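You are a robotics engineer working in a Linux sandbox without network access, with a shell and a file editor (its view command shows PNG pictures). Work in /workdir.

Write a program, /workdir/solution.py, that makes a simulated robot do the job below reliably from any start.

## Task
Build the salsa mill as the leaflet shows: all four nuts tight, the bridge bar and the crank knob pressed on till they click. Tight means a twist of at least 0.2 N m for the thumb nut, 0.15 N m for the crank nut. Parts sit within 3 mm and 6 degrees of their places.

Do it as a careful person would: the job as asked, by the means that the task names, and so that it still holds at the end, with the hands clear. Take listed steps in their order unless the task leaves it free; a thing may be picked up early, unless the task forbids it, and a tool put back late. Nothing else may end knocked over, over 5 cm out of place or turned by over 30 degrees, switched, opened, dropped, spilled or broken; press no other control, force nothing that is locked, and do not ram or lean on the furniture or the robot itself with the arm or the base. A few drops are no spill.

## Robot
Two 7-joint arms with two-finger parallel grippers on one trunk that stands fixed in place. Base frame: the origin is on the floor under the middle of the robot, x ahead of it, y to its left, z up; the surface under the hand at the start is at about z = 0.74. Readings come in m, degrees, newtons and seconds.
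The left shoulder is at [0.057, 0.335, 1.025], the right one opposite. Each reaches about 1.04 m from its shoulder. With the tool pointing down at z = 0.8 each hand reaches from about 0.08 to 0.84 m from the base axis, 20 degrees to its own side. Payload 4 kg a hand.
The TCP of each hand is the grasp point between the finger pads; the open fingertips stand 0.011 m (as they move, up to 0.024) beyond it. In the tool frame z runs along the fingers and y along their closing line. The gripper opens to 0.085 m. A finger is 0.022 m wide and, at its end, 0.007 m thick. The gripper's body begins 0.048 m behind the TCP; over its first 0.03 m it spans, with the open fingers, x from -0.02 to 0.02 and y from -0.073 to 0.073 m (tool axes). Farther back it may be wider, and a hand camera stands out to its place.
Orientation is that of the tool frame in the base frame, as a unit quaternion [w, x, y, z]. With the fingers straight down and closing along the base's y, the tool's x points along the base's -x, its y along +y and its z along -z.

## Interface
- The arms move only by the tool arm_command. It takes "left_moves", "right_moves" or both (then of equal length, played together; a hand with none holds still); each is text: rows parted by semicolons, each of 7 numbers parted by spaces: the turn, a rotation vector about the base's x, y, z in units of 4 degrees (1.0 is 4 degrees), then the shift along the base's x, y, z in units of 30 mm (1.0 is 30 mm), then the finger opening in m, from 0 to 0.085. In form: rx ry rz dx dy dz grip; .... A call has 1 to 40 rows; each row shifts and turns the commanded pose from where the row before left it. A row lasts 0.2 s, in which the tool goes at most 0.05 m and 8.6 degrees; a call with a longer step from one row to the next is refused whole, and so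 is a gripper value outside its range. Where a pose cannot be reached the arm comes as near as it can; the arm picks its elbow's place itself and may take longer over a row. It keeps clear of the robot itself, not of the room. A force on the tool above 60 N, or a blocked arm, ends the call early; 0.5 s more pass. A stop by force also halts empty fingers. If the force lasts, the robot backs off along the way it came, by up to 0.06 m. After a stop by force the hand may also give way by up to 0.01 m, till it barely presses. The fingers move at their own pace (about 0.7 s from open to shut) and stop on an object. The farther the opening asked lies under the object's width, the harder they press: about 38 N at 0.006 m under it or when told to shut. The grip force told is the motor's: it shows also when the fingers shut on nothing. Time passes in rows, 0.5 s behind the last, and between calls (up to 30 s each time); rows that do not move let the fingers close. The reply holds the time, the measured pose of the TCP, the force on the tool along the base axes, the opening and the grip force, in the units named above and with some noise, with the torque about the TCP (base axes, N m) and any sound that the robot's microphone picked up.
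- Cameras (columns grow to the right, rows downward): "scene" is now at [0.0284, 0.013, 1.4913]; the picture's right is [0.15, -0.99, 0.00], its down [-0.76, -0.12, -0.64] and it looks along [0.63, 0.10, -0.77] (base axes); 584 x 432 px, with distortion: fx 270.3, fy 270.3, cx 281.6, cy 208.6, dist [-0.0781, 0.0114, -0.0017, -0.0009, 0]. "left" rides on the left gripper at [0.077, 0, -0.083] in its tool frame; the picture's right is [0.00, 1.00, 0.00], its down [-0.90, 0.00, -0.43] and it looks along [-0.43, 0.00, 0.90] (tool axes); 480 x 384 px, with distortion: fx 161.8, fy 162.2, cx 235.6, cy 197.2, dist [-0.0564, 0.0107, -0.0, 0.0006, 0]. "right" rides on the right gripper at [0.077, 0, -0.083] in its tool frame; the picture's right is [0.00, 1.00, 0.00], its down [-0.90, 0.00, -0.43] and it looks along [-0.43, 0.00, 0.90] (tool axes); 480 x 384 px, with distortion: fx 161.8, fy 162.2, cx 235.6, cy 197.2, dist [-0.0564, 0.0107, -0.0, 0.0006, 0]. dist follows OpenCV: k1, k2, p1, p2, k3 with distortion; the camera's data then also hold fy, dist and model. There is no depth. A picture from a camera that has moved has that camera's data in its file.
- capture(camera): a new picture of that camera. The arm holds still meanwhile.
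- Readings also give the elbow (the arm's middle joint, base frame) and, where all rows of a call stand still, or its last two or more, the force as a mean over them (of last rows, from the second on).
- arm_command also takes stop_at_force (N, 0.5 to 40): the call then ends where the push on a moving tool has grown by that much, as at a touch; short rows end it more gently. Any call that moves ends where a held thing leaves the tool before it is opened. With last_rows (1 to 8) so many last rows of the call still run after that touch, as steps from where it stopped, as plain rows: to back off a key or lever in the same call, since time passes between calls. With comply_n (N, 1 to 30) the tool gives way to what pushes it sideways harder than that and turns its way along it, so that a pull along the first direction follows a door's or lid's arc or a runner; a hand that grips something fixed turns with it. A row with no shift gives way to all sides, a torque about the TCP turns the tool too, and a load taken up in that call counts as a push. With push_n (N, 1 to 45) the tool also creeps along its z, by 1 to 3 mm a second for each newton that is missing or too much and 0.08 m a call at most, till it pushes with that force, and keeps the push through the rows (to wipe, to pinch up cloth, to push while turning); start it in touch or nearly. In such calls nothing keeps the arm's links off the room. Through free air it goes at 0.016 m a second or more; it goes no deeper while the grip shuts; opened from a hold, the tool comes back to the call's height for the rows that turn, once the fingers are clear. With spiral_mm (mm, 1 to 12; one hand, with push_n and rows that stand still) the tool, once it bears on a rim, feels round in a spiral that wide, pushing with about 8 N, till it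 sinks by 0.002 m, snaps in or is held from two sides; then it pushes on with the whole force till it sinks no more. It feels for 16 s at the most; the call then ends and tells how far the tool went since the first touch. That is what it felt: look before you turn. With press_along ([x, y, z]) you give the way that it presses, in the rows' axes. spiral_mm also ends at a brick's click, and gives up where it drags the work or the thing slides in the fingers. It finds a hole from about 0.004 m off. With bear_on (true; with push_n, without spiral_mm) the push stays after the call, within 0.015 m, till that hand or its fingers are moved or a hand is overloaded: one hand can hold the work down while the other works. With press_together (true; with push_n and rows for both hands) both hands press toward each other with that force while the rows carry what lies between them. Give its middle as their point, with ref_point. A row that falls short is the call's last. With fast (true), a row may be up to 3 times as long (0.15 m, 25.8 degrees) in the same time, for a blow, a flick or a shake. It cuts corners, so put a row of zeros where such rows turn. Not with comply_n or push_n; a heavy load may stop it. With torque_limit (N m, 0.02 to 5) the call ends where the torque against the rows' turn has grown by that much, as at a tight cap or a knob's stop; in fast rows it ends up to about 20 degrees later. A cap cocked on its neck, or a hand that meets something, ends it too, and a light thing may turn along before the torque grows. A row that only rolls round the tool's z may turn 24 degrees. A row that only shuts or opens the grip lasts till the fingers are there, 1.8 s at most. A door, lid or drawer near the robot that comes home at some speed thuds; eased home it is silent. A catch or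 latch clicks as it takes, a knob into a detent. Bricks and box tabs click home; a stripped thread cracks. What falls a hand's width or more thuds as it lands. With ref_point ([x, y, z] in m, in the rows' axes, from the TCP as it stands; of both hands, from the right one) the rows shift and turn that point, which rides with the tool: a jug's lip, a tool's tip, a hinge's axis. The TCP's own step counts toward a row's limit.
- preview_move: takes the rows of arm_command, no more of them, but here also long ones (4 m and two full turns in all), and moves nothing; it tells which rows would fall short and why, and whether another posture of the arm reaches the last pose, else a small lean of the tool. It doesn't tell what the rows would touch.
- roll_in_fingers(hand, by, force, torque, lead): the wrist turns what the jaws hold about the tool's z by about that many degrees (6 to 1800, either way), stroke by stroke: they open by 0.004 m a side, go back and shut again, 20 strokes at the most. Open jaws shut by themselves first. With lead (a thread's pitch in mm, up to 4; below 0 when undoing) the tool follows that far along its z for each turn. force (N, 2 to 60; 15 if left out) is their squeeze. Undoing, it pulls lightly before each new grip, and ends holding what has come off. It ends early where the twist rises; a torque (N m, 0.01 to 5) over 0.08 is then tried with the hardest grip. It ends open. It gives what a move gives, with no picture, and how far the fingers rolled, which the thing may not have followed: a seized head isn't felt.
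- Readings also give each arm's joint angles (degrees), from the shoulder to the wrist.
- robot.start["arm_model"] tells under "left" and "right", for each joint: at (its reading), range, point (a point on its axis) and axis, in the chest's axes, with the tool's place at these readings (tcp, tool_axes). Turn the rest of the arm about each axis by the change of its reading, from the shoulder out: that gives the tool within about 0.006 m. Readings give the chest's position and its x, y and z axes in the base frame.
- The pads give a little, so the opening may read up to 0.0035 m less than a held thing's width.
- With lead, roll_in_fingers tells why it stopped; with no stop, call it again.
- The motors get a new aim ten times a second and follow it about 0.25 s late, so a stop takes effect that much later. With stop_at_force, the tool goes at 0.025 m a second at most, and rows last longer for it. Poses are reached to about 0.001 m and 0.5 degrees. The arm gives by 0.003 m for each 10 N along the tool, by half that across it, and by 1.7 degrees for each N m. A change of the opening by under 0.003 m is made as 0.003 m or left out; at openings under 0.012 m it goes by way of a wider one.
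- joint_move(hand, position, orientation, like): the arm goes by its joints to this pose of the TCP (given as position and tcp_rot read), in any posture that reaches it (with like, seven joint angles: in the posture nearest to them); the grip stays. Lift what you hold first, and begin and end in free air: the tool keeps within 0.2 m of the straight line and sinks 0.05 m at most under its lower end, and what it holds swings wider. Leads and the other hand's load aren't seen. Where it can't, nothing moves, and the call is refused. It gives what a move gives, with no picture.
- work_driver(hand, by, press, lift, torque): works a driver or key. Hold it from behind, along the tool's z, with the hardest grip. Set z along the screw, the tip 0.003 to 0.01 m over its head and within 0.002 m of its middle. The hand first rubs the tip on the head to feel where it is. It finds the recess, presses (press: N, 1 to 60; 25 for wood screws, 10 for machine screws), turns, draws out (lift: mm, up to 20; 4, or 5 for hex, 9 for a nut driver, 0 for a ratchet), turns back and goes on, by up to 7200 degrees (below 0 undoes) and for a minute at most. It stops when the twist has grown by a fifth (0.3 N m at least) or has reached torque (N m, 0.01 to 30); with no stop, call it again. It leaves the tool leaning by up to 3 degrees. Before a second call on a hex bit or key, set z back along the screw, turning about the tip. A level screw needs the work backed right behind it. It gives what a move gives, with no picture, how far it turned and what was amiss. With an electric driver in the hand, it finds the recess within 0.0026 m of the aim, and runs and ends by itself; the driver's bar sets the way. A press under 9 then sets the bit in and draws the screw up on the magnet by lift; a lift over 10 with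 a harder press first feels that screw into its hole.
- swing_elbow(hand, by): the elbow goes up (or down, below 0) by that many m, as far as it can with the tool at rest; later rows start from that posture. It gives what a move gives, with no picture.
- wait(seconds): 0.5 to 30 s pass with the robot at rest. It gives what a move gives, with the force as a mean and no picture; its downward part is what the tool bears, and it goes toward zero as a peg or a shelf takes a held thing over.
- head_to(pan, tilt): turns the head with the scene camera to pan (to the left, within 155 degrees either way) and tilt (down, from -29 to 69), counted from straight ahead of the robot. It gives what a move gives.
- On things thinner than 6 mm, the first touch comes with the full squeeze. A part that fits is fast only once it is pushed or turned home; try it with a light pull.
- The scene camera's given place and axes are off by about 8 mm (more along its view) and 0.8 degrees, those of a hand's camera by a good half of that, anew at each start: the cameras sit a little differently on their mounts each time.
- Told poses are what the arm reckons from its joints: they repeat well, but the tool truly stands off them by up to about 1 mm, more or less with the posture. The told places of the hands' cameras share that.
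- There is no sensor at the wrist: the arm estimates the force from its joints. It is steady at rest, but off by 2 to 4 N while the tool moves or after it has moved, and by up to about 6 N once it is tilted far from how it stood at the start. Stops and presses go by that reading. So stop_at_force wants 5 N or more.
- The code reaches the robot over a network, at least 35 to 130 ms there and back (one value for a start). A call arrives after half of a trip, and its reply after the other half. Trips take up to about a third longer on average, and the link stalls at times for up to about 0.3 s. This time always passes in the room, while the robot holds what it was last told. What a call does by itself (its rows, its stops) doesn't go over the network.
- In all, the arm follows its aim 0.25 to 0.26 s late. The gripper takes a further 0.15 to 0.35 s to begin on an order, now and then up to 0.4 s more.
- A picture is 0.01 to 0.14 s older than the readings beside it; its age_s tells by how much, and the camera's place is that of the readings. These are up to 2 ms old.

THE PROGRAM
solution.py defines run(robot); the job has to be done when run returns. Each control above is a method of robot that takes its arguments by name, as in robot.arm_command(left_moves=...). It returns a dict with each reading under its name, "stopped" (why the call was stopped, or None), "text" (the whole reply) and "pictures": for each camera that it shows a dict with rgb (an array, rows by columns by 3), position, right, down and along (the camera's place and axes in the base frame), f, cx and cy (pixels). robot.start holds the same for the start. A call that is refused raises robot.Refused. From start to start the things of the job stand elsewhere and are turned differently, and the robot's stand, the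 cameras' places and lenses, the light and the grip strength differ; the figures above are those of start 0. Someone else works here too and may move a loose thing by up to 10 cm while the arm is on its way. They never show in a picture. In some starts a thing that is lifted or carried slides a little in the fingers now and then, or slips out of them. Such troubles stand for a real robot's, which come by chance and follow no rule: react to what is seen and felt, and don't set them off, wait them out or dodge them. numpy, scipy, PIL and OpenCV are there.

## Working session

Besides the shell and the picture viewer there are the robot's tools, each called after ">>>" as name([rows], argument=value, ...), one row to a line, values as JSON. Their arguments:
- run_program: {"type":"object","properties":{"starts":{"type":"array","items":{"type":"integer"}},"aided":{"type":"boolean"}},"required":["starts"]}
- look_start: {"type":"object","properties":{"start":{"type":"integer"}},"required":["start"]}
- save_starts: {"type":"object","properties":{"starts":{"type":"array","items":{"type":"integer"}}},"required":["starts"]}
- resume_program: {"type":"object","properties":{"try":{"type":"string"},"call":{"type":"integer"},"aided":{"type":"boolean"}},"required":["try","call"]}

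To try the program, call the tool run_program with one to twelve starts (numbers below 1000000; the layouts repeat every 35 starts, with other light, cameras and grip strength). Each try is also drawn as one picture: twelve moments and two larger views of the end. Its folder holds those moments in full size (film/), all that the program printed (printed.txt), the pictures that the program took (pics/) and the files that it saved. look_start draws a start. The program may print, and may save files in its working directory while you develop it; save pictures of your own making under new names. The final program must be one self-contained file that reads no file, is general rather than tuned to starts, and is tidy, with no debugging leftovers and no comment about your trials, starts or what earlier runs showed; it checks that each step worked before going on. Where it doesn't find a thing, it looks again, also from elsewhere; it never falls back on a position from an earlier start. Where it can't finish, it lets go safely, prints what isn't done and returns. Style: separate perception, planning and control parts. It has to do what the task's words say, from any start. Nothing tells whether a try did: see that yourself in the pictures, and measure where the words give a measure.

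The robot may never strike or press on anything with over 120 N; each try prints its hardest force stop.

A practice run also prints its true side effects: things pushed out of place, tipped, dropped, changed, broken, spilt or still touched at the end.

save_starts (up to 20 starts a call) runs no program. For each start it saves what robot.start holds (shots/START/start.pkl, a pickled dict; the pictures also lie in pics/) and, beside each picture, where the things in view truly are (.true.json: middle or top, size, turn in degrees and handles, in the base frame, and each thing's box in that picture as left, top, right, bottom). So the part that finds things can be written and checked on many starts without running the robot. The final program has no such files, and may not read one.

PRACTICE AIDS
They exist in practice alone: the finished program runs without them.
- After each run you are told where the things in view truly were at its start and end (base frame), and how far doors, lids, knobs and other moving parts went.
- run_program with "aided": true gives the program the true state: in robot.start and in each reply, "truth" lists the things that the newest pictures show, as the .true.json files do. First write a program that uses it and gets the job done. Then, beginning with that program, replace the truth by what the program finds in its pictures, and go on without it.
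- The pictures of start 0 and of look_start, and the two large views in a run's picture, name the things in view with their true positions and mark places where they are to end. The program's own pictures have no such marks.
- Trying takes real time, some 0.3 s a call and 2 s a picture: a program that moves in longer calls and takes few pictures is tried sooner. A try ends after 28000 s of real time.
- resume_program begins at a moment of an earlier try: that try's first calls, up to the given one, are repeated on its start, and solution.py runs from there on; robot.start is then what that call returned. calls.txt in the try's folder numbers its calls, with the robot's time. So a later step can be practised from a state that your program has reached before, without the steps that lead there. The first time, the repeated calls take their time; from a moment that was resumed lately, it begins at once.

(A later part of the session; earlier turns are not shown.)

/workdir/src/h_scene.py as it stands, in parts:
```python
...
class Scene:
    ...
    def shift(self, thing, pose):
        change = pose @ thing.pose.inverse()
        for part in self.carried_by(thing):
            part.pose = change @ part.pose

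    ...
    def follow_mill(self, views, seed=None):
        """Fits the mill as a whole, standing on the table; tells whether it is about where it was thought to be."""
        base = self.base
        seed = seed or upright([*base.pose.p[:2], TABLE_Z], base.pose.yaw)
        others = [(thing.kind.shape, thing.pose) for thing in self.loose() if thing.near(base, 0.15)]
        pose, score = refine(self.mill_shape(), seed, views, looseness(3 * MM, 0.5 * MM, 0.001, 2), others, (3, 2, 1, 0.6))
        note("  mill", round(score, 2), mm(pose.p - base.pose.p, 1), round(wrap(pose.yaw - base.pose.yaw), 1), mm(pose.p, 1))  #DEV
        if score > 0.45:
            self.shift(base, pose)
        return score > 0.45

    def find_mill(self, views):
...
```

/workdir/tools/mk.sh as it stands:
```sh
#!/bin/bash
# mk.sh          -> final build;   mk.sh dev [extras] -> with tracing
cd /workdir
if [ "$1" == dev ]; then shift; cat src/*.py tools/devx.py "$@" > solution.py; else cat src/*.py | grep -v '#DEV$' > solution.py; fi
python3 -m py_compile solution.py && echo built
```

```bash
cd /workdir && python3 - <<'E'
import re
p='src/h_scene.py'; s=open(p).read()
s=s.replace("""        if score > 0.45:
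            self.shift(base, pose)
        return score > 0.45
""","""        if score > 0.36:
            self.shift(base, pose)
        return score > 0.36
""")
open(p,'w').write(s)
E
tools/mk.sh dev; python3 -m pyflakes solution.py 2>/dev/null | head; ls /tmp/scene*.pkl | wc -l; OMP_NUM_THREADS=1 timeout 500 python3 tools/pl.py 0 1 4 11
```

```text
built
16
0: base (659 150) front 0.39 site (519 110) inway ['spring'] boardgap [135, 123] spring->(433 -17 740) c0.2 | rotor ASIDE r c7.2 lean4/15 19s(724 -160 765) | rotor l c3.4 lean45/45 3s | hold r az-81 c1.7 | knob r c5.9 lean39/45 22s | 62s
1: base (622 91) front 0.34 site (552 71) inway [] boardgap [196, 123] | thumb nut l c4.5 lean28/15 1s | hold r az-84 c1.6 | knob ASIDE r c5.5 lean6/6 25s(484 -107 762) | knob r c2.5 lean39/45 4s | 47s
4: base (524 136) front 0.29 site (504 126) inway [] boardgap [166, 134] | rotor ASIDE r c8.3 lean28/15 16s(501 -150 765) | rotor l c3.3 lean60/30 3s | hold r az-90 c1.5 | knob r c2.7 lean24/60 3s | 40s
11: base (544 101) front 0.29 site None | thumb nut NONE | thumb nut l c4.9 lean25/45 1s | sieve l c0.9 lean15/15 4s | crank nut r c3.2 lean14/0 1s | hold r az-89 c1.5 | knob r c4.7 lean27/60 2s | 25s
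```

```bash
cd /workdir && cat src/d_view.py src/g_search.py
```

```text
# ======================================================================================
# Perception: pictures
# ======================================================================================

NOMINAL_MOUNT = Pose([0.077, 0, -0.083], turn(Y_AXIS, -25.5) @ turn(UP, 90))


class Camera:
    """What is learnt about a hand camera: where it sits on its tool, and how it shows the table's grey."""

    def __init__(self):
        self.mount, self.grey = NOMINAL_MOUNT, np.zeros(3, np.float32)


class View:
    """One picture of a hand camera. It is placed from the TCP reading, in the frame that the arm moves in."""

    def __init__(self, picture, camera, tcp, opening):
        self.rgb, self.camera, self.opening = np.ascontiguousarray(picture["rgb"]), camera, opening
        axes = Rotation.from_matrix(np.array([picture["right"], picture["down"], picture["along"]]).T).as_matrix()
        self.tool = Pose(tcp, axes @ NOMINAL_MOUNT.R.T)
        self.matrix = np.array([[picture["f"], 0, picture["cx"]],
                                [0, picture.get("fy", picture["f"]), picture["cy"]], [0, 0, 1.0]])
        self.distortion = np.array(picture.get("dist", np.zeros(5)), float)

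    @property
    def pose(self):
        return self.tool @ self.camera.mount

    def channels(self):
        """Brightness and two colour differences, for finding edges."""
        mixing = np.array([[0.25, 0.5, 0.25], [0.9, -0.9, 0], [0.4, 0.4, -0.8]])
        return cv2.transform(cv2.GaussianBlur(self.rgb.astype(np.float32), (0, 0), 0.5), mixing)

    def tones(self, colours):
        """Logarithmic brightness, redness and yellowness of an image, counted from the table's grey."""
        mixing = np.array([[1 / 3, 1 / 3, 1 / 3], [1, -1, 0], [0, 1, -1]])
        return cv2.transform(np.log(colours.astype(np.float32) + 6), mixing) - self.camera.grey

    def project(self, points):
        """Pixels of points; those behind the camera or far off its axis come out far outside."""
        local = self.pose.local(points).reshape(-1, 3)
        x, y = (local[:, :2] / np.maximum(local[:, 2:], 1e-3)).T
        r2 = x * x + y * y
        k1, k2, p1, p2, k3 = self.distortion
        gain = 1 + r2 * (k1 + r2 * (k2 + r2 * k3))
        u = (x * gain + 2 * p1 * x * y + p2 * (r2 + 2 * x * x)) * self.matrix[0, 0] + self.matrix[0, 2]
        v = (y * gain + p1 * (r2 + 2 * y * y) + 2 * p2 * x * y) * self.matrix[1, 1] + self.matrix[1, 2]
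        return np.where(((local[:, 2] > 0.01) & (r2 < 5))[:, None], np.c_[u, v], -1000.0)

    def bearings(self, pixels):
        """Unit rays through pixels, in the camera's axes."""
        flat = cv2.undistortPointsIter(np.array(pixels, float).reshape(-1, 1, 2), self.matrix, self.distortion,
                                       None, None, (cv2.TERM_CRITERIA_COUNT, 25, 0)).reshape(-1, 2)
        return unit(np.c_[flat, np.ones(len(flat))])

    def at_height(self, pixels, z):
        rays = self.bearings(pixels) @ self.pose.R.T
        return self.pose.p + rays * ((z - self.pose.p[2]) / np.minimum(rays[:, 2], -1e-3))[:, None]

    def free_range(self):
        """Per pixel, how far the camera sees before the hand is in the way; 0 along the picture's border."""
        rows, columns = self.rgb.shape[:2]
        grid = np.stack(np.meshgrid(np.arange(1, columns, 3), np.arange(1, rows, 3)), axis=-1)
        camera = self.tool.inverse() @ self.pose
        rays = self.bearings(grid) @ camera.R.T
        ranges = np.min([box.first_hit(camera.p, rays) for box in hand_boxes(self.opening)[:-1]], axis=0)
        ranges = np.minimum(ranges, 9).reshape(grid.shape[:2]).astype(np.float32)
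        ranges = cv2.erode(cv2.resize(ranges, (columns, rows), interpolation=cv2.INTER_NEAREST), np.ones((3, 3)))
        return np.pad(ranges[5:-5, 5:-5], 5).astype(np.float16)

    def shows(self, points, others=()):
        """Which points lie in the picture, hidden neither by the hand nor by other (shape, pose) pairs."""
        columns, rows = np.clip(self.project(points) + 0.5, 0, np.array(self.rgb.shape[1::-1]) - 1).astype(int).T
        seen = self.free_range[rows, columns] > 0.99 * norm(points - self.pose.p, axis=1)
        seen[seen] = unhidden(self.pose.p, points[seen], others)
        return seen


def sample(image, pixels):
    """Interpolates an image at an array of pixel positions (rows, columns, 2)."""
    return cv2.remap(image, pixels.astype(np.float32), None, cv2.INTER_CUBIC, borderMode=cv2.BORDER_REPLICATE)


class Edges:
    """The visible edges of a posed shape in some views, with the contrast steps found across each.

    For every edge point, `offsets` and `strengths` list the steps along its normal in the picture,
    and `motion` tells how many pixels it moves along that normal for a small shift and turn of the shape.
    """

    PEAKS = 5

    def __init__(self, shape, pose, views, reach, others=(), pivot=None):
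        self.centre = pose.apply(shape.middle if pivot is None else pivot)
        found = [self.measure(shape, pose, view, reach, others) for view in views]
        found = [part for part in found if part is not None]
        self.count = sum(len(part[0]) for part in found)
        if self.count:
            self.motion, self.offsets, self.strengths, self.outline = map(np.concatenate, zip(*found))

    def measure(self, shape, pose, view, reach, others):
        points, tangents, normals, outline = shape.edges(pose.local(view.pose.p))
        points, tangents, normals = pose.apply(points), tangents @ pose.R.T, normals @ pose.R.T
        pixels = view.project(points)
        slopes = np.stack([(view.project(points + step) - pixels) / 1e-4 for step in np.eye(3) * 1e-4], axis=2)
        along = np.einsum("nij,nj->ni", slopes, tangents)
        keep = view.shows(points, others) & (norm(along, axis=1) > 0.2 * norm(slopes, axis=(1, 2)))
        if not keep.any():
            return None
        points, normals, outline, pixels, slopes, along = (a[keep] for a in (points, normals, outline, pixels, slopes,
                                                                             unit(along)))
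        across = along[:, ::-1] * [1, -1]
        per_shift = np.einsum("ni,nij->nj", across, slopes)
        outward = np.where((per_shift * normals).sum(1) < 0, -1.0, 1.0)[:, None]
        across, per_shift = across * outward, per_shift * outward
        steps = np.arange(-reach - 1.25, reach + 1.3, 0.5)
        line = pixels[:, None] + steps[None, :, None] * across[:, None]
        profile = sum(sample(view.channels, line + side * along[:, None]) for side in (-1, 0, 1)) / 3
        slope = norm(profile[:, 3:] - profile[:, :-3], axis=2) / 1.5
        left, middle, right = slope[:, :-2], slope[:, 1:-1], slope[:, 2:]
        height = np.where((middle >= left) & (middle > right), middle, 0)
        place = steps[1:-4] + 0.75 + 0.25 * (left - right) / np.minimum(left - 2 * middle + right, -1e-6)
        best = np.argsort(-height, axis=1)[:, :self.PEAKS]
        height, place = np.take_along_axis(height, best, 1), np.take_along_axis(place, best, 1)
        faint = 1.5 + 0.04 * np.median(profile[..., 0], axis=1, keepdims=True)
        strength = height ** 2 / (height ** 2 + faint ** 2)
        motion = np.c_[per_shift, np.cross(points - self.centre, per_shift)]
        return motion, np.where(height > 0, place, 99), strength, outline

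    def support(self, blur, change=np.zeros(6)):
        """Per edge point, how well a contrast step backs it after a small change of pose: 0 to 1."""
        miss = (self.offsets - (self.motion @ change)[:, None]) / blur
        return (self.strengths * np.exp(-0.5 * np.minimum(miss * miss, 50))).max(1)

    def solve(self, prior, offset, blurs):
        """The small change of pose that best explains the steps, under a Gaussian prior on it."""
        change = np.zeros(6)
        for blur in blurs:
            miss = self.offsets - (self.motion @ change)[:, None]
            weights = self.strengths * np.exp(-0.5 * np.minimum((miss / blur) ** 2, 50))
            weights /= weights.sum(1, keepdims=True) + 0.25
            scale = 0.25 / blur ** 2
            information = (self.motion * weights.sum(1)[:, None]).T @ self.motion * scale + prior
            pull = self.motion.T @ (weights * self.offsets).sum(1) * scale - prior @ offset
            change = np.linalg.solve(information, pull)
        return change


def moved_by(pose, centre, change):
    return pose.turned(spin(change[3:]), centre).shifted(change[:3])


def looseness(xy, z, tilt, yaw, R=np.eye(3)):
    """The information matrix of a prior with these spreads, in the axes R; xy and tilt may be pairs."""
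    spread = np.r_[np.broadcast_to(xy, 2), z, np.radians(np.broadcast_to(tilt, 2)), np.radians(yaw)]
    axes = np.kron(np.eye(2), R)
    return axes @ np.diag(1 / spread ** 2) @ axes.T


def refine(shape, pose, views, prior, others=(), blurs=(2.0, 1.0, 0.6), pivot=None):
    """Draws a pose onto the edges in the views; returns it with the share of its edges that are backed.

    The prior bounds the shift of the pivot, a point of the shape, and the turn about it.
    """
    start, pivot = pose, shape.middle if pivot is None else pivot
    for blur in blurs:
        edges = Edges(shape, pose, views, 2.5 * blur + 1, others, pivot)
        if edges.count < 12:
            return start, 0.0
        offset = np.r_[edges.centre - start.apply(pivot), rotvec_of(pose.R @ start.R.T)]
        change = edges.solve(prior, offset, [blur] * 3 + [blur * 0.8] * 3)
        pose = moved_by(pose, edges.centre, change)
    return pose, float(np.average(edges.support(0.7, change), weights=1 + edges.outline))


class Thing:
    """A thing of some kind at a pose. Its score tells how well the pictures back that pose.

    Once it is built in, its host is the thing that it sits on; `clicked` tells whether it has snapped onto that.
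    """

    def __init__(self, kind, pose, score=1.0):
        self.kind, self.pose, self.score = kind, pose, score
        self.host, self.clicked = None, False

    @property
    def middle(self):
        return self.pose.apply(self.kind.shape.middle)

    @property
    def cloud(self):
        return self.pose.apply(self.kind.shape.cloud)

    def near(self, other, gap=0.0):
        return norm(self.middle - other.middle) < self.kind.shape.radius + other.kind.shape.radius + gap

    def clashes(self, other):
        """Whether this thing would be in the other one, have its very edges, or lie behind the leaflet."""
        if other.kind.tone == "wood" or not self.near(other):
            return False
        if other.kind is LEAFLET:
            x, y, z = other.pose.local(self.cloud).T
            return ((x > 0.6 * z + 0.008) & (np.abs(y) < 0.25)).any()
        edges = self.pose.apply(self.kind.shape.points)
        return np.isfinite(cKDTree(other.cloud).query(edges, distance_upper_bound=3.5 * MM)[0]).mean() > 0.35

    def rest_error(self, rest):
        """The least turn that brings this direction of the thing, or one alike to it, straight up."""
        up = self.pose.R[2]
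        if self.kind.either_end and up[2] < 0:
            rest = -rest
        period = self.kind.period or 1e-6
        rest = turn(UP, round((azimuth(up) - azimuth(rest)) / period) * period) @ rest
        return shortest_turn(self.pose.R @ rest, UP)


def blockers(thing, things):
    """The (shape, pose) pairs that may hide some of a thing."""
    return [(other.kind.shape, other.pose) for other in things
            if other is not thing and other.kind.tone != "wood" and other.near(thing, 0.1)]


def best_views(thing, views, count):
    points = thing.cloud[spread_out(len(thing.kind.shape.cloud), 30)]
    worth = [view.shows(points).mean() / norm(view.pose.p - thing.middle) ** 2 for view in views]
    return [views[i] for i in np.argsort(worth)[::-1][:count] if worth[i] > 0]


def backing(shape, pose, views, others):
    """How well the views back a rough pose."""
    edges = Edges(shape, pose, views, 4, others)
    return edges.support(1.5).mean() if edges.count else 0


def tone_share(thing, views, others):
    """The share of a thing's visible surface that has its kind's tone."""
    shape, (middle, spread) = thing.kind.shape, TONES[thing.kind.tone]
    points = shape.cloud[spread_out(len(shape.cloud), 300)]
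    alike = [np.zeros(1)]
    for view in views:
        eye = thing.pose.local(view.pose.p)
        facing = thing.pose.apply(points[shape.first_hit(eye, points - eye) > 0.998])
        pixels = view.project(facing[view.shows(facing, others)])
        if len(pixels):
            tones = view.tones(sample(view.rgb, pixels[None]))[0]
            alike.append(norm((tones - middle) / spread, axis=1) < 2.5)
    return np.concatenate(alike).mean()


def fit_thing(kind, pose, views, known, any_yaw=False):
    """The thing that the views show near a pose; one that all but rests flat is taken to rest flat."""
    thing = Thing(kind, pose)
    views, others = best_views(thing, views, 5), blockers(thing, known)
    prior = looseness(5 * MM, 4 * MM, 12, 12)
    if any_yaw:
        thing.pose, _ = refine(kind.shape, pose, views, prior, others, blurs=(2.5, 1.2))
        thing.pose = max((thing.pose @ upright((0, 0, 0), yaw) for yaw in np.arange(0, kind.period, 5)),
                         key=lambda turned: backing(kind.shape, turned, views[:3], others))
    thing.pose, thing.score = refine(kind.shape, thing.pose, views, prior, others, blurs=(3.0, 2.0, 1.2, 0.8, 0.6))
    error = min((thing.rest_error(rest) for rest in kind.rests), key=turn_angle)
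    if turn_angle(error) < min(np.degrees(2 * MM / kind.shape.radius), 8):
        thing.pose, thing.score = refine(kind.shape, thing.pose.turned(error, thing.middle), views,
                                         looseness(2 * MM, 2 * MM, 0.05, 3), others, blurs=(0.8, 0.6))
    thing.score *= min(1, 0.4 + tone_share(thing, views[:3], others))
    thing.score *= 1 if turn_angle(thing.rest_error(kind.rests[0])) < 15 else 0.9
    return thing


def leaning(kind):
    """Directions of a thing that point up when it leans on a board's edge or a peg."""
    most = min(np.degrees(np.arctan2(BOARD_Z - TABLE_Z, kind.shape.radius)), 45)
    ups = {}
    for rest in kind.rests[:2 if kind.shape.radius < 0.06 else 1]:
        for angle, about in itertools.product((most / 2, most), range(0, 360, 45) if kind.period else (90, 270)):
            up = shortest_turn(UP, rest) @ turn(heading(about), angle) @ UP
            ups[tuple(up) if kind.period else round(angle_between(up, UP))] = up
    return list(ups.values())


class Search:
    """A search for things within a box of space, in some views, beside the things that are known."""

    PLAUSIBLE = 0.38

    def __init__(self, views, low, high, known=(), ruled_out=()):
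        self.views, self.low, self.high = views, np.array(low), np.array(high)
        self.known, self.ruled_out = list(known), ruled_out

    def layers(self):
        return Layers(self.views, self.low, self.high)

    def free_cells(self):
        """The cells within the box that no known thing takes up."""
        layers = self.layers
        taken = np.zeros(layers.size[[2, 0, 1]], bool)
        for thing in self.known:
            cells = np.round((thing.cloud - layers.low) / layers.CELL).astype(int)
            x, y, z = cells[((cells >= 0) & (cells < layers.size)).all(1)].T
            for rise, dx, dy in itertools.product((0,) if thing.kind.tone == "wood" else (-1, 0, 1), (-1, 0), (-1, 0)):
                taken[np.clip(z + rise, 0, len(taken) - 1), x + dx, y + dy] = True
        inside = [(self.low[i] <= layers.ticks[i]) & (layers.ticks[i] <= self.high[i]) for i in (0, 1)]
        return (~taken & inside[0][:, None] & inside[1]).ravel()

    def guesses(self, kind, ups, highest, count, yaws=None):
        """The most promising poses for a thing that rests with one of these directions up."""
        matches, free = [], self.free_cells() if ups else None
        for up in ups:
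            span = 360 if abs(up[2]) < 0.9999 else 0 if kind.roundish else kind.period
            step = np.clip(np.degrees(5 * MM / kind.shape.radius), 3, 20) * (8 if kind.roundish else 1)
            matches += self.layers.matches(kind, up, yaws or np.arange(0, max(span, 1), step), highest, free)
        picked = []
        for score, pose in sorted(matches, key=lambda match: -match[0]):
            if len(picked) == count or score < 0.12:
                break
            guess = Thing(kind, pose, score)
            twins = [other for other in picked if norm((other.middle - guess.middle)[:2]) < kind.shape.radius * 0.7]
            if len(twins) < 3 and all(angle_between(other.pose.axis, pose.axis) > 25
                                      or abs(other.middle[2] - guess.middle[2]) > 7 * MM for other in twins):
                picked.append(guess)
        return [guess.pose for guess in picked]

    def is_new(self, thing, found):
        return (thing.score > self.PLAUSIBLE and thing.cloud[:, 2].min() > TABLE_Z - 6 * MM
                and not any(map(thing.clashes, self.known + found))
                and not any(other.kind is thing.kind and norm(other.middle - thing.middle) < 0.012
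                            for other in self.ruled_out))

    def find(self, kind, count=1, expected=(), highest=BOARD_Z + 0.014):
        """Up to count things of a kind: first where they are expected, then resting in ever less usual ways."""
        fits = [fit_thing(kind, pose, self.views, self.known, any_yaw)
                for pose in expected for any_yaw in {False, kind.roundish}]
        sure = 0.5 if kind.shape.radius > 0.04 else 0.64
        for ups in ([], kind.rests[:1], kind.rests[1:], leaning(kind)):
            fits += [fit_thing(kind, pose, self.views, self.known, kind.roundish)
                     for pose in self.guesses(kind, ups, highest, 3 * count + 3)]
            found = []
            for thing in sorted(fits, key=lambda fit: -fit.score):
                if len(found) < count and self.is_new(thing, found):
                    found.append(thing)
            if len(found) == count and found[-1].score > sure:
                break
        note("find", kind.name, len(fits), [(round(t.score, 2), mm(t.middle), round(t.pose.tilt)) for t in sorted(fits, key=lambda fit: -fit.score)[:count + 1]], len(found))  #DEV
        self.known += found
        return found
```

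>>> run_program(starts=[0,1,2,3,4,5,6,7,9,11], aided=true)

```text
start 0: the program ran to its end; ended at 2437 s after 1055 calls; force stops 0; side effects: none; picture: runs/017_start0/film.png
truly, at the start (base frame, m): mill base middle [0.659, 0.15, 0.814], turned -81.0 degrees; catch bowl middle [0.498, 0.407, 0.781], turned 179.0 degrees; mill leg middle [0.73, 0.315, 0.802], turned -90.0 degrees; mill leg middle [0.67, 0.315, 0.802], turned -90.0 degrees; mill leg middle [0.61, 0.315, 0.802], turned -90.0 degrees; carrier ring middle [0.662, 0.49, 0.772], turned -90.0 degrees; hopper middle [0.722, -0.131, 0.789], turned -93.0 degrees; sieve disc middle [0.693, -0.391, 0.753], turned 162.0 degrees; paddle rotor middle [0.522, -0.32, 0.759], turned -166.0 degrees; coil spring middle [0.513, 0.039, 0.751], turned -46.0 degrees; crank arm middle [0.477, -0.261, 0.78], turned -93.0 degrees; thumb nut middle [0.511, 0.629, 0.748], turned -29.0 degrees; thumb nut middle [0.755, 0.372, 0.76], turned 117.0 degrees; thumb nut middle [0.455, 0.249, 0.748], turned 69.0 degrees; bridge bar middle [0.486, -0.107, 0.768], turned -93.0 degrees; crank nut middle [0.594, -0.14, 0.76], turned -38.0 degrees
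truly, at the end (base frame, m): mill base middle [0.545, 0.085, 0.814], turned -126.0 degrees; catch bowl middle [0.546, 0.085, 0.789], turned 143.0 degrees; mill leg middle [0.473, 0.052, 0.81], turned -126.0 degrees; mill leg middle [0.554, 0.165, 0.81], turned -118.0 degrees; carrier ring middle [0.535, 0.08, 0.868], turned 114.0 degrees; hopper middle [0.546, 0.084, 0.885], turned -66.0 degrees; sieve disc middle [0.547, 0.084, 0.865], turned -159.0 degrees; paddle rotor middle [0.535, 0.377, 0.795], turned 149.0 degrees; coil spring middle [0.562, -0.077, 0.763], turned -54.0 degrees; crank arm middle [0.477, -0.261, 0.78], turned -93.0 degrees; thumb nut middle [0.472, 0.052, 0.876], turned 44.0 degrees; bridge bar middle [0.486, -0.107, 0.768], turned -93.0 degrees; crank nut middle [0.594, -0.14, 0.76], turned -38.0 degrees; crank knob middle [0.62, -0.267, 0.765], turned -154.0 degrees; carrier board middle [0.595, 0.44, 0.758], turned -90.0 degrees
While trying to put the rotor in its place: the left hand did not get to where it was sent.
While trying to put the rotor in its place: the left hand did not get to where it was sent.
While trying to put the rotor in its place: the left hand did not get to where it was sent.
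While trying to put the rotor in its place: the left hand did not get to where it was sent.
While trying to put the rotor in its place: the left hand did not get to where it was sent.
While trying to put the rotor in its place: the left hand did not get to where it was sent.
While trying to put the rotor in its place: the left hand did not get to where it was sent.
While trying to put the rotor in its place: the left hand did not get to where it was sent.
While trying to put the rotor in its place: the left hand did not get to where it was sent.
While trying to put the rotor in its place: the left hand did not get to where it was sent.
While trying to put the rotor in its place: the left hand did not get to where it was sent.
While trying to put the rotor in its place: the left hand did not get to where it was sent.
Not done: could not put the rotor in its place; the leaflet's later steps are left undone.

start 1: the program ran to its end; ended at 2472 s after 1082 calls; force stops 0; side effects: none; picture: runs/017_start1/film.png
truly, at the start (base frame, m): mill base middle [0.622, 0.09, 0.814], turned -84.0 degrees; catch bowl middle [0.44, 0.312, 0.781], turned 104.0 degrees; mill leg middle [0.735, 0.325, 0.802], turned -86.0 degrees; mill leg middle [0.675, 0.321, 0.802], turned -86.0 degrees; mill leg middle [0.615, 0.316, 0.802], turned -86.0 degrees; carrier ring middle [0.653, 0.494, 0.772], turned -86.0 degrees; hopper middle [0.662, -0.165, 0.789], turned -95.0 degrees; sieve disc middle [0.487, -0.111, 0.765], turned -90.0 degrees; paddle rotor middle [0.449, -0.35, 0.795], turned 82.0 degrees; coil spring middle [0.407, 0.103, 0.751], turned 51.0 degrees; crank arm middle [0.395, -0.303, 0.78], turned -90.0 degrees; thumb nut middle [0.352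, 0.364, 0.748], turned -106.0 degrees; thumb nut middle [0.467, 0.406, 0.76], turned 150.0 degrees; thumb nut middle [0.401, 0.535, 0.751], turned 123.0 degrees; bridge bar middle [0.394, -0.149, 0.768], turned -90.0 degrees; crank nut middle [0.644, -0.409, 0.748], turned 135.0 degrees
truly, at the end (base frame, m): mill base middle [0.565, 0.058, 0.814], turned -108.0 degrees; catch bowl middle [0.565, 0.057, 0.789], turned 86.0 degrees; mill leg middle [0.641, 0.032, 0.81], turned -106.0 degrees; mill leg middle [0.505, 0.005, 0.81], turned -140.0 degrees; mill leg middle [0.549, 0.137, 0.81], turned -108.0 degrees; carrier ring middle [0.577, 0.055, 0.868], turned -108.0 degrees; hopper middle [0.565, 0.058, 0.885], turned -109.0 degrees; sieve disc middle [0.566, 0.058, 0.865], turned -79.0 degrees; paddle rotor middle [0.504, -0.128, 0.795], turned 60.0 degrees; coil spring middle [0.407, 0.103, 0.751], turned 51.0 degrees; crank arm middle [0.395, -0.303, 0.78], turned -90.0 degrees; thumb nut middle [0.505, 0.005, 0.876], turned 147.0 degrees; thumb nut middle [0.549, 0.136, 0.876], turned 77.0 degrees; thumb nut middle [0.641, 0.033, 0.876], turned -27.0 degrees; bridge bar middle [0.394, -0.149, 0.768], turned -90.0 degrees; crank nut middle [0.644, -0.409, 0.748], turned 135.0 degrees
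While trying to put the leg in its place: the leg does not go onto its seat.
While trying to put the rotor in its place: the right hand did not get to where it was sent.
While trying to put the rotor in its place: the right hand did not get to where it was sent.
While trying to put the rotor in its place: the right hand did not get to where it was sent.
While trying to put the rotor in its place: the right hand did not get to where it was sent.
While trying to put the rotor in its place: the right hand did not get to where it was sent.
While trying to put the rotor in its place: the right hand did not get to where it was sent.
While trying to put the rotor in its place: the right hand did not get to where it was sent.
While trying to put the rotor in its place: the right hand did not get to where it was sent.
While trying to put the rotor in its place: the right hand did not get to where it was sent.
While trying to put the rotor in its place: the right hand did not get to where it was sent.
While trying to put the rotor in its place: the right hand did not get to where it was sent.
While trying to put the rotor in its place: the right hand did not get to where it was sent.
Not done: could not put the rotor in its place; the leaflet's later steps are left undone.

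start 2: the program ran to its end; ended at 585 s after 291 calls; force stops 0; side effects: none; picture: runs/017_start2/film.png
truly, at the start (base frame, m): mill base middle [0.442, 0.092, 0.814], turned 84.0 degrees; catch bowl middle [0.399, 0.36, 0.781], turned -91.0 degrees; mill leg middle [0.685, 0.277, 0.802], turned -98.0 degrees; mill leg middle [0.626, 0.285, 0.802], turned -98.0 degrees; mill leg middle [0.566, 0.293, 0.802], turned -98.0 degrees; carrier ring middle [0.641, 0.46, 0.772], turned -98.0 degrees; hopper middle [0.647, -0.035, 0.785], turned 96.0 degrees; sieve disc middle [0.46, -0.374, 0.763], turned 93.0 degrees; paddle rotor middle [0.542, -0.255, 0.795], turned -176.0 degrees; coil spring middle [0.734, -0.315, 0.751], turned -171.0 degrees; crank arm middle [0.385, -0.301, 0.78], turned -91.0 degrees; thumb nut middle [0.358, 0.523, 0.748], turned 93.0 degrees; thumb nut middle [0.546, 0.593, 0.748], turned 131.0 degrees; thumb nut middle [0.505, 0.444, 0.76], turned 129.0 degrees; bridge bar middle [0.389, -0.147, 0.768], turned -91.0 degrees; crank nut middle [0.495, -0.1, 0.76], turned 122.0 degrees
truly, at the end (base frame, m): mill base middle [0.442, 0.092, 0.814], turned 84.0 degrees; catch bowl middle [0.443, 0.091, 0.789], turned -134.0 degrees; mill leg middle [0.49, 0.157, 0.81], turned -112.0 degrees; mill leg middle [0.475, 0.017, 0.81], turned -127.0 degrees; mill leg middle [0.362, 0.101, 0.81], turned -135.0 degrees; carrier ring middle [0.641, 0.46, 0.772], turned -98.0 degrees; hopper middle [0.647, -0.035, 0.785], turned 96.0 degrees; sieve disc middle [0.46, -0.374, 0.763], turned 93.0 degrees; paddle rotor middle [0.542, -0.255, 0.795], turned -176.0 degrees; coil spring middle [0.734, -0.315, 0.751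], turned -171.0 degrees; crank arm middle [0.385, -0.301, 0.78], turned -91.0 degrees; thumb nut middle [0.358, 0.523, 0.748], turned 93.0 degrees; thumb nut middle [0.546, 0.593, 0.748], turned 131.0 degrees; thumb nut middle [0.505, 0.444, 0.76], turned 129.0 degrees; bridge bar middle [0.389, -0.147, 0.768], turned -91.0 degrees; crank nut middle [0.495, -0.1, 0.76], turned 122.0 degrees
While trying to put the ring in its place: no grasp is within reach.
While trying to put the ring in its place: no grasp is within reach.
While trying to put the ring in its place: no grasp is within reach.
While trying to put the ring in its place: no grasp is within reach.
While trying to put the ring in its place: no grasp is within reach.
While trying to put the ring in its place: no grasp is within reach.
While trying to put the ring in its place: no grasp is within reach.
While trying to put the ring in its place: no grasp is within reach.
While trying to put the ring in its place: no grasp is within reach.
While trying to put the ring in its place: no grasp is within reach.
While trying to put the ring in its place: no grasp is within reach.
While trying to put the ring in its place: no grasp is within reach.
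Not done: could not put the ring in its place; the leaflet's later steps are left undone.

start 3: the program ran to its end; ended at 2274 s after 854 calls; force stops 0; side effects: none; picture: runs/017_start3/film.png
truly, at the start (base frame, m): mill base middle [0.588, 0.007, 0.814], turned -95.0 degrees; catch bowl middle [0.508, 0.251, 0.781], turned -95.0 degrees; mill leg middle [0.739, 0.195, 0.802], turned -95.0 degrees; mill leg middle [0.679, 0.201, 0.802], turned -95.0 degrees; mill leg middle [0.619, 0.206, 0.802], turned -95.0 degrees; carrier ring middle [0.686, 0.376, 0.772], turned -95.0 degrees; hopper middle [0.538, -0.275, 0.789], turned 22.0 degrees; sieve disc middle [0.396, -0.008, 0.753], turned -71.0 degrees; paddle rotor middle [0.469, -0.429, 0.795], turned -3.0 degrees; coil spring middle [0.733, -0.283, 0.751], turned 63.0 degrees; crank arm middle [0.382, -0.387, 0.78], turned -92.0 degrees; thumb nut middle [0.524, 0.511, 0.748], turned -169.0 degrees; thumb nut middle [0.54, 0.402, 0.76], turned -60.0 degrees; thumb nut middle [0.35, 0.223, 0.748], turned -13.0 degrees; bridge bar middle [0.388, -0.233, 0.768], turned -92.0 degrees; crank nut middle [0.714, -0.472, 0.748], turned 135.0 degrees
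truly, at the end (base frame, m): mill base middle [0.573, 0.016, 0.814], turned -88.0 degrees; catch bowl middle [0.574, 0.016, 0.789], turned -123.0 degrees; mill leg middle [0.653, 0.019, 0.81], turned -111.0 degrees; mill leg middle [0.535, -0.054, 0.81], turned -118.0 degrees; mill leg middle [0.531, 0.084, 0.81], turned -118.0 degrees; carrier ring middle [0.586, 0.017, 0.868], turned -88.0 degrees; hopper middle [0.574, 0.017, 0.885], turned 91.0 degrees; sieve disc middle [0.575, 0.016, 0.865], turned -55.0 degrees; paddle rotor middle [0.574, 0.016, 0.898], turned 92.0 degrees; coil spring middle [0.733, -0.283, 0.751], turned 63.0 degrees; crank arm middle [0.382, -0.387, 0.78], turned -92.0 degrees; thumb nut middle [0.653, 0.019, 0.876], turned 112.0 degrees; thumb nut middle [0.536, -0.054, 0.876], turned -150.0 degrees; thumb nut middle [0.531, 0.084, 0.876], turned -52.0 degrees; bridge bar middle [0.388, -0.234, 0.768], turned -92.0 degrees; crank nut middle [0.714, -0.472, 0.748], turned 135.0 degrees
While trying to put the leg in its place: the leg does not go onto its seat.
While trying to put the leg in its place: the leg does not go onto its seat.
While trying to put the rotor in its place: the left hand did not get to where it was sent.
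While trying to put the rotor in its place: the left hand did not get to where it was sent.
While trying to put the rotor in its place: the left hand did not get to where it was sent.
While trying to put the rotor in its place: the left hand did not get to where it was sent.
While trying to put the rotor in its place: the left hand did not get to where it was sent.
While trying to put the rotor in its place: the right hand did not get to where it was sent.
While trying to put the rotor in its place: the left hand did not get to where it was sent.
While trying to put the rotor in its place: the right hand did not get to where it was sent.
While trying to put the rotor in its place: the base is not to be seen.
While trying to put the rotor in its place: the base is not to be seen.
While trying to put the rotor in its place: the right hand did not get to where it was sent.
Not done: could not put the rotor in its place; the leaflet's later steps are left undone.

start 4: the program ran to its end; ended at 2146 s after 863 calls; force stops 0; side effects: none; picture: runs/017_start4/film.png
truly, at the start (base frame, m): mill base middle [0.525, 0.135, 0.814], turned -90.0 degrees; catch bowl middle [0.38, 0.414, 0.781], turned -121.0 degrees; mill leg middle [0.652, 0.299, 0.802], turned -110.0 degrees; mill leg middle [0.596, 0.319, 0.802], turned -110.0 degrees; mill leg middle [0.539, 0.339, 0.802], turned -110.0 degrees; carrier ring middle [0.646, 0.487, 0.772], turned -110.0 degrees; hopper middle [0.567, -0.116, 0.789], turned -91.0 degrees; sieve disc middle [0.424, -0.065, 0.765], turned -91.0 degrees; paddle rotor middle [0.509, -0.38, 0.751], turned 38.0 degrees; coil spring middle [0.41, -0.265, 0.763], turned -167.0 degrees; crank arm middle [0.327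, -0.256, 0.78], turned -91.0 degrees; thumb nut middle [0.566, 0.387, 0.76], turned -19.0 degrees; thumb nut middle [0.646, 0.355, 0.76], turned -148.0 degrees; thumb nut middle [0.47, 0.489, 0.76], turned 27.0 degrees; bridge bar middle [0.33, -0.102, 0.768], turned -91.0 degrees; crank nut middle [0.372, -0.217, 0.76], turned -13.0 degrees
truly, at the end (base frame, m): mill base middle [0.519, 0.124, 0.814], turned -89.0 degrees; catch bowl middle [0.52, 0.125, 0.789], turned -164.0 degrees; mill leg middle [0.48, 0.054, 0.81], turned -135.0 degrees; mill leg middle [0.478, 0.194, 0.81], turned -134.0 degrees; carrier ring middle [0.531, 0.125, 0.868], turned -89.0 degrees; hopper middle [0.519, 0.126, 0.885], turned -90.0 degrees; sieve disc middle [0.519, 0.125, 0.865], turned -56.0 degrees; paddle rotor middle [0.52, 0.125, 0.898], turned 89.0 degrees; coil spring middle [0.521, 0.125, 0.896], turned -144.0 degrees; crank arm middle [0.327, -0.256, 0.78], turned -91.0 degrees; thumb nut middle [0.478, 0.193, 0.876], turned -85.0 degrees; thumb nut middle [0.48, 0.054, 0.876], turned 142.0 degrees; bridge bar middle [0.519, 0.126, 0.913], turned -90.0 degrees; crank nut middle [0.372, -0.217, 0.76], turned -13.0 degrees; crank knob middle [0.434, -0.201, 0.765], turned -153.0 degrees; carrier board middle [0.567, 0.462, 0.758], turned -110.0 degrees
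While trying to put the bar in its place: the left hand did not get to where it was sent.
While trying to put the bar in its place: the left hand did not get to where it was sent.
While trying to put the bar in its place: the left hand did not get to where it was sent.
While trying to put the bar in its place: the left hand did not get to where it was sent.
While trying to put the bar in its place: the left hand did not get to where it was sent.
While trying to put the bar in its place: the left hand did not get to where it was sent.
While trying to put the bar in its place: the left hand did not get to where it was sent.
While trying to put the bar in its place: the left hand did not get to where it was sent.
While trying to put the bar in its place: the right hand did not get to where it was sent.
While trying to put the bar in its place: the base is not to be seen.
While trying to put the bar in its place: the base is not to be seen.
Not done: could not put the bar in its place; the leaflet's later steps are left undone.

start 5: the program ran to its end; ended at 2053 s after 833 calls; force stops 0; side effects: none; picture: runs/017_start5/film.png
truly, at the start (base frame, m): mill base middle [0.563, 0.151, 0.814], turned -88.0 degrees; catch bowl middle [0.474, 0.419, 0.781], turned 111.0 degrees; mill leg middle [0.755, 0.405, 0.802], turned -74.0 degrees; mill leg middle [0.697, 0.389, 0.802], turned -74.0 degrees; mill leg middle [0.639, 0.373, 0.802], turned -74.0 degrees; carrier ring middle [0.642, 0.555, 0.772], turned -74.0 degrees; hopper middle [0.621, -0.112, 0.789], turned -88.0 degrees; sieve disc middle [0.475, -0.07, 0.765], turned -88.0 degrees; paddle rotor middle [0.439, -0.383, 0.753], turned -48.0 degrees; coil spring middle [0.416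, 0.081, 0.751], turned 124.0 degrees; crank arm middle [0.389, -0.265, 0.78], turned -88.0 degrees; thumb nut middle [0.35, 0.542, 0.748], turned 176.0 degrees; thumb nut middle [0.374, 0.245, 0.748], turned -16.0 degrees; thumb nut middle [0.356, 0.604, 0.748], turned -100.0 degrees; bridge bar middle [0.384, -0.111, 0.768], turned -88.0 degrees; crank nut middle [0.501, -0.228, 0.76], turned -170.0 degrees
truly, at the end (base frame, m): mill base middle [0.523, 0.113, 0.814], turned -102.0 degrees; catch bowl middle [0.523, 0.113, 0.789], turned 69.0 degrees; mill leg middle [0.469, 0.052, 0.81], turned -117.0 degrees; mill leg middle [0.498, 0.188, 0.81], turned -101.0 degrees; carrier ring middle [0.535, 0.111, 0.868], turned -102.0 degrees; hopper middle [0.524, 0.112, 0.885], turned -102.0 degrees; sieve disc middle [0.525, 0.114, 0.865], turned -73.0 degrees; paddle rotor middle [0.525, 0.113, 0.898], turned -101.0 degrees; coil spring middle [0.525, 0.113, 0.896], turned 138.0 degrees; crank arm middle [0.519, 0.081, 0.935], turned -101.0 degrees; thumb nut middle [0.47, 0.053, 0.876], turned 68.0 degrees; thumb nut middle [0.497, 0.188, 0.876], turned -21.0 degrees; thumb nut middle [0.601, 0.097, 0.876], turned -177.0 degrees; bridge bar middle [0.524, 0.112, 0.912], turned -101.0 degrees; crank nut middle [0.525, 0.113, 0.945], turned -108.0 degrees; crank knob middle [0.735, -0.029, 0.753], turned -39.0 degrees
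While trying to put the crank nut in its place: the crank nut is no longer where it was.
While trying to put the crank nut in its place: no grasp is within reach.
While trying to put the crank nut in its place: no grasp is within reach.
While trying to put the crank nut in its place: no hand can get a view of the place.
While trying to put the crank nut in its place: no hand can get a view of the place.
While trying to put the crank nut in its place: no hand can get a view of the place.
While trying to put the crank nut in its place: no hand can get a view of the place.
While trying to put the crank nut in its place: no hand can get a view of the place.
While trying to put the crank nut in its place: no hand can get a view of the place.
While trying to put the crank nut in its place: no hand can get a view of the place.
While trying to put the crank nut in its place: no hand can get a view of the place.
Not done: could not put the crank nut in its place; the leaflet's later steps are left undone.
While clearing away: joint_move was refused: it found no way there; nothing moved.

start 6: the program ran to its end; ended at 2898 s after 1317 calls; force stops 0; side effects: none; picture: runs/017_start6/film.png
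truly, at the start (base frame, m): mill base middle [0.575, 0.15, 0.814], turned -90.0 degrees; catch bowl middle [0.554, 0.343, 0.781], turned 26.0 degrees; mill leg middle [0.782, 0.39, 0.802], turned -75.0 degrees; mill leg middle [0.724, 0.375, 0.802], turned -75.0 degrees; mill leg middle [0.666, 0.359, 0.802], turned -75.0 degrees; carrier ring middle [0.671, 0.542, 0.772], turned -75.0 degrees; hopper middle [0.637, -0.09, 0.789], turned -90.0 degrees; sieve disc middle [0.494, -0.02, 0.765], turned -170.0 degrees; paddle rotor middle [0.634, -0.343, 0.783], turned -135.0 degrees; coil spring middle [0.405, 0.196, 0.751], turned -59.0 degrees; crank arm middle [0.4, -0.234, 0.78], turned -90.0 degrees; thumb nut middle [0.527, 0.589, 0.76], turned -47.0 degrees; thumb nut middle [0.546, 0.51, 0.76], turned -116.0 degrees; thumb nut middle [0.466, 0.548, 0.76], turned -11.0 degrees; bridge bar middle [0.4, -0.08, 0.768], turned -90.0 degrees; crank nut middle [0.461, -0.19, 0.76], turned -49.0 degrees
truly, at the end (base frame, m): mill base middle [0.53, 0.126, 0.814], turned -107.0 degrees; catch bowl middle [0.53, 0.126, 0.789], turned -4.0 degrees; mill leg middle [0.472, 0.07, 0.81], turned -106.0 degrees; mill leg middle [0.511, 0.205, 0.81], turned -91.0 degrees; carrier ring middle [0.541, 0.123, 0.868], turned -107.0 degrees; hopper middle [0.531, 0.127, 0.885], turned -107.0 degrees; sieve disc middle [0.531, 0.126, 0.865], turned -155.0 degrees; paddle rotor middle [0.532, 0.126, 0.898], turned -107.0 degrees; crank arm middle [0.522, 0.095, 0.935], turned -107.0 degrees; thumb nut middle [0.511, 0.204, 0.876], turned 175.0 degrees; thumb nut middle [0.471, 0.071, 0.876], turned -112.0 degrees; bridge bar middle [0.531, 0.127, 0.912], turned -107.0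 degrees; crank nut middle [0.476, -0.043, 0.76], turned -166.0 degrees; crank knob middle [0.718, -0.345, 0.753], turned -88.0 degrees; carrier board middle [0.621, 0.475, 0.758], turned -75.0 degrees
While trying to put the crank in its place: the crank is no longer where it was.
While trying to put the crank nut in its place: the crank nut does not go onto its seat.
While trying to put the crank nut in its place: the base is not to be seen.
While trying to put the crank nut in its place: the right hand did not get to where it was sent.
While trying to put the crank nut in its place: the base is not to be seen.
While trying to put the crank nut in its place: the right hand did not get to where it was sent.
While trying to put the crank nut in its place: the base is not to be seen.
While trying to put the crank nut in its place: the right hand did not get to where it was sent.
While trying to put the crank nut in its place: the base is not to be seen.
While trying to put the crank nut in its place: the base is not to be seen.
While trying to put the crank nut in its place: the crank nut cannot be set down the way it lies in the fingers.
While trying to put the crank nut in its place: the base is not to be seen.
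Not done: could not put the crank nut in its place; the leaflet's later steps are left undone.

start 7: the program ran to its end; ended at 1801 s after 685 calls; force stops 0; side effects: mill bridge is still touched; picture: runs/017_start7/film.png
truly, at the start (base frame, m): mill base middle [0.625, 0.1, 0.814], turned -90.0 degrees; catch bowl middle [0.48, 0.291, 0.781], turned -70.0 degrees; mill leg middle [0.73, 0.265, 0.802], turned -90.0 degrees; mill leg middle [0.67, 0.265, 0.802], turned -90.0 degrees; mill leg middle [0.61, 0.265, 0.802], turned -90.0 degrees; carrier ring middle [0.662, 0.44, 0.772], turned -90.0 degrees; hopper middle [0.659, -0.156, 0.789], turned -86.0 degrees; sieve disc middle [0.446, 0.081, 0.753], turned -3.0 degrees; paddle rotor middle [0.576, -0.362, 0.795], turned 174.0 degrees; coil spring middle [0.521, -0.257, 0.763], turned 33.0 degrees; crank arm middle [0.441, -0.337, 0.78], turned -88.0 degrees; thumb nut middle [0.575, 0.572, 0.748], turned 36.0 degrees; thumb nut middle [0.518, 0.499, 0.76], turned 101.0 degrees; thumb nut middle [0.419, 0.192, 0.748], turned -168.0 degrees; bridge bar middle [0.437, -0.183, 0.768], turned -88.0 degrees; crank nut middle [0.727, -0.305, 0.76], turned 0.0 degrees
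truly, at the end (base frame, m): mill base middle [0.574, 0.047, 0.814], turned -107.0 degrees; catch bowl middle [0.575, 0.048, 0.789], turned -88.0 degrees; mill leg middle [0.65, 0.023, 0.81], turned -107.0 degrees; mill leg middle [0.515, -0.007, 0.81], turned -123.0 degrees; mill leg middle [0.556, 0.125, 0.81], turned -108.0 degrees; carrier ring middle [0.586, 0.044, 0.868], turned -107.0 degrees; hopper middle [0.575, 0.048, 0.885], turned -107.0 degrees; sieve disc middle [0.574, 0.049, 0.865], turned -6.0 degrees; paddle rotor middle [0.573, 0.049, 0.898], turned -108.0 degrees; coil spring middle [0.573, 0.049, 0.896], turned 79.0 degrees; crank arm middle [0.441, -0.337, 0.78], turned -88.0 degrees; thumb nut middle [0.65, 0.024, 0.876], turned -23.0 degrees; thumb nut middle [0.515, -0.007, 0.876], turned -1.0 degrees; thumb nut middle [0.556, 0.125, 0.876], turned 177.0 degrees; bridge bar middle [0.381, -0.446, 1.068], turned -170.0 degrees; crank nut middle [0.727, -0.305, 0.76], turned 0.0 degrees
While trying to put the bar in its place: the bar cannot be set down the way it lies in the fingers.
While trying to put the bar in its place: the bar cannot be set down the way it lies in the fingers.
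While trying to put the bar in its place: the bar cannot be set down the way it lies in the fingers.
While trying to put the bar in its place: the bar cannot be set down the way it lies in the fingers.
While trying to put the bar in its place: the bar cannot be set down the way it lies in the fingers.
While trying to put the bar in its place: the bar cannot be set down the way it lies in the fingers.
While trying to put the bar in its place: the bar cannot be set down the way it lies in the fingers.
While trying to put the bar in its place: the bar cannot be set down the way it lies in the fingers.
While trying to put the bar in its place: the bar cannot be set down the way it lies in the fingers.
While trying to put the bar in its place: the bar cannot be set down the way it lies in the fingers.
While trying to put the bar in its place: the bar cannot be set down the way it lies in the fingers.
While trying to put the bar in its place: the bar cannot be set down the way it lies in the fingers.
Not done: could not put the bar in its place; the leaflet's later steps are left undone.
While clearing away: the bar cannot be set down the way it lies in the fingers.

start 9: the program ran to its end; ended at 1817 s after 726 calls; force stops 0; side effects: mill crank is still touched; picture: runs/017_start9/film.png
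truly, at the start (base frame, m): mill base middle [0.545, 0.089, 0.814], turned -95.0 degrees; catch bowl middle [0.392, 0.282, 0.781], turned -61.0 degrees; mill leg middle [0.657, 0.273, 0.802], turned -88.0 degrees; mill leg middle [0.597, 0.271, 0.802], turned -88.0 degrees; mill leg middle [0.537, 0.269, 0.802], turned -88.0 degrees; carrier ring middle [0.582, 0.446, 0.772], turned -88.0 degrees; hopper middle [0.563, -0.163, 0.789], turned 171.0 degrees; sieve disc middle [0.338, 0.06, 0.753], turned 173.0 degrees; paddle rotor middle [0.431, -0.328, 0.795], turned -108.0 degrees; coil spring middle [0.69, -0.301, 0.751], turned -122.0 degrees; crank arm middle [0.35, -0.284, 0.78], turned -90.0 degrees; thumb nut middle [0.336, 0.604, 0.748], turned 21.0 degrees; thumb nut middle [0.436, 0.584, 0.748], turned 92.0 degrees; thumb nut middle [0.409, 0.524, 0.76], turned -118.0 degrees; bridge bar middle [0.35, -0.13, 0.768], turned -90.0 degrees; crank nut middle [0.401, -0.075, 0.76], turned -91.0 degrees
truly, at the end (base frame, m): mill base middle [0.545, 0.089, 0.814], turned -95.0 degrees; catch bowl middle [0.545, 0.089, 0.789], turned -80.0 degrees; mill leg middle [0.498, 0.023, 0.81], turned -98.0 degrees; mill leg middle [0.511, 0.162, 0.81], turned -93.0 degrees; carrier ring middle [0.556, 0.089, 0.868], turned -95.0 degrees; hopper middle [0.544, 0.09, 0.885], turned -95.0 degrees; sieve disc middle [0.544, 0.089, 0.865], turned -162.0 degrees; paddle rotor middle [0.544, 0.089, 0.898], turned -95.0 degrees; coil spring middle [0.545, 0.089, 0.896], turned -59.0 degrees; crank arm middle [0.36, -0.45, 1.069], turned 10.0 degrees; thumb nut middle [0.624, 0.081, 0.876], turned -83.0 degrees; thumb nut middle [0.498, 0.023, 0.876], turned -3.0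 degrees; thumb nut middle [0.511, 0.161, 0.876], turned 153.0 degrees; bridge bar middle [0.544, 0.09, 0.912], turned -95.0 degrees; crank nut middle [0.401, -0.075, 0.76], turned -91.0 degrees; crank knob middle [0.664, -0.39, 0.753], turned -114.0 degrees
While trying to put the ring in its place: the ring slipped out of the fingers.
While trying to put the bar in its place: the bar slipped out of the fingers.
While trying to put the crank in its place: the right hand did not get to where it was sent.
While trying to put the crank in its place: the crank cannot be set down the way it lies in the fingers.
While trying to put the crank in its place: the crank cannot be set down the way it lies in the fingers.
While trying to put the crank in its place: the crank cannot be set down the way it lies in the fingers.
While trying to put the crank in its place: the crank cannot be set down the way it lies in the fingers.
While trying to put the crank in its place: the crank cannot be set down the way it lies in the fingers.
While trying to put the crank in its place: the crank cannot be set down the way it lies in the fingers.
While trying to put the crank in its place: the crank cannot be set down the way it lies in the fingers.
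While trying to put the crank in its place: the crank cannot be set down the way it lies in the fingers.
While trying to put the crank in its place: the crank cannot be set down the way it lies in the fingers.
While trying to put the crank in its place: the crank cannot be set down the way it lies in the fingers.
While trying to put the crank in its place: the crank cannot be set down the way it lies in the fingers.
Not done: could not put the crank in its place; the leaflet's later steps are left undone.
While clearing away: the crank cannot be set down the way it lies in the fingers.

start 11: the program ran to its end; ended at 2229 s after 801 calls; force stops 0; side effects: none; picture: runs/017_start11/film.png
truly, at the start (base frame, m): mill base middle [0.544, 0.101, 0.814], turned -89.0 degrees; catch bowl middle [0.348, 0.243, 0.781], turned 49.0 degrees; mill leg middle [0.636, 0.272, 0.802], turned -85.0 degrees; mill leg middle [0.576, 0.267, 0.802], turned -85.0 degrees; mill leg middle [0.516, 0.262, 0.802], turned -85.0 degrees; carrier ring middle [0.553, 0.441, 0.772], turned -85.0 degrees; hopper middle [0.614, -0.101, 0.789], turned -5.0 degrees; sieve disc middle [0.438, -0.093, 0.765], turned -91.0 degrees; paddle rotor middle [0.431, -0.285, 0.795], turned 26.0 degrees; coil spring middle [0.435, -0.343, 0.763], turned 162.0 degrees; crank arm middle [0.34, -0.282, 0.78], turned -91.0 degrees; thumb nut middle [0.306, 0.45, 0.753], turned 75.0 degrees; thumb nut middle [0.418, 0.495, 0.76], turned 50.0 degrees; thumb nut middle [0.311, 0.375, 0.751], turned 41.0 degrees; bridge bar middle [0.344, -0.128, 0.768], turned -91.0 degrees; crank nut middle [0.502, -0.359, 0.752], turned -172.0 degrees
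truly, at the end (base frame, m): mill base middle [0.545, 0.101, 0.814], turned -89.0 degrees; catch bowl middle [0.544, 0.101, 0.789], turned 34.0 degrees; mill leg middle [0.505, 0.031, 0.81], turned -126.0 degrees; mill leg middle [0.504, 0.169, 0.81], turned -104.0 degrees; carrier ring middle [0.556, 0.102, 0.868], turned -89.0 degrees; hopper middle [0.546, 0.101, 0.885], turned 91.0 degrees; sieve disc middle [0.546, 0.102, 0.865], turned -75.0 degrees; paddle rotor middle [0.546, 0.101, 0.898], turned 84.0 degrees; coil spring middle [0.547, 0.102, 0.896], turned -175.0 degrees; crank arm middle [0.547, 0.069, 0.937], turned -88.0 degrees; thumb nut middle [0.505, 0.031, 0.876], turned 90.0 degrees; thumb nut middle [0.625, 0.102, 0.876], turned -4.0 degrees; thumb nut middle [0.504, 0.17, 0.876], turned -90.0 degrees; bridge bar middle [0.546, 0.101, 0.912], turned -89.0 degrees; crank nut middle [0.546, 0.101, 0.939], turned -3.0 degrees; crank knob middle [0.583, -0.244, 0.765], turned -51.0 degrees
Not done: could not tighten the crank nut; the leaflet's later steps are left undone.
```

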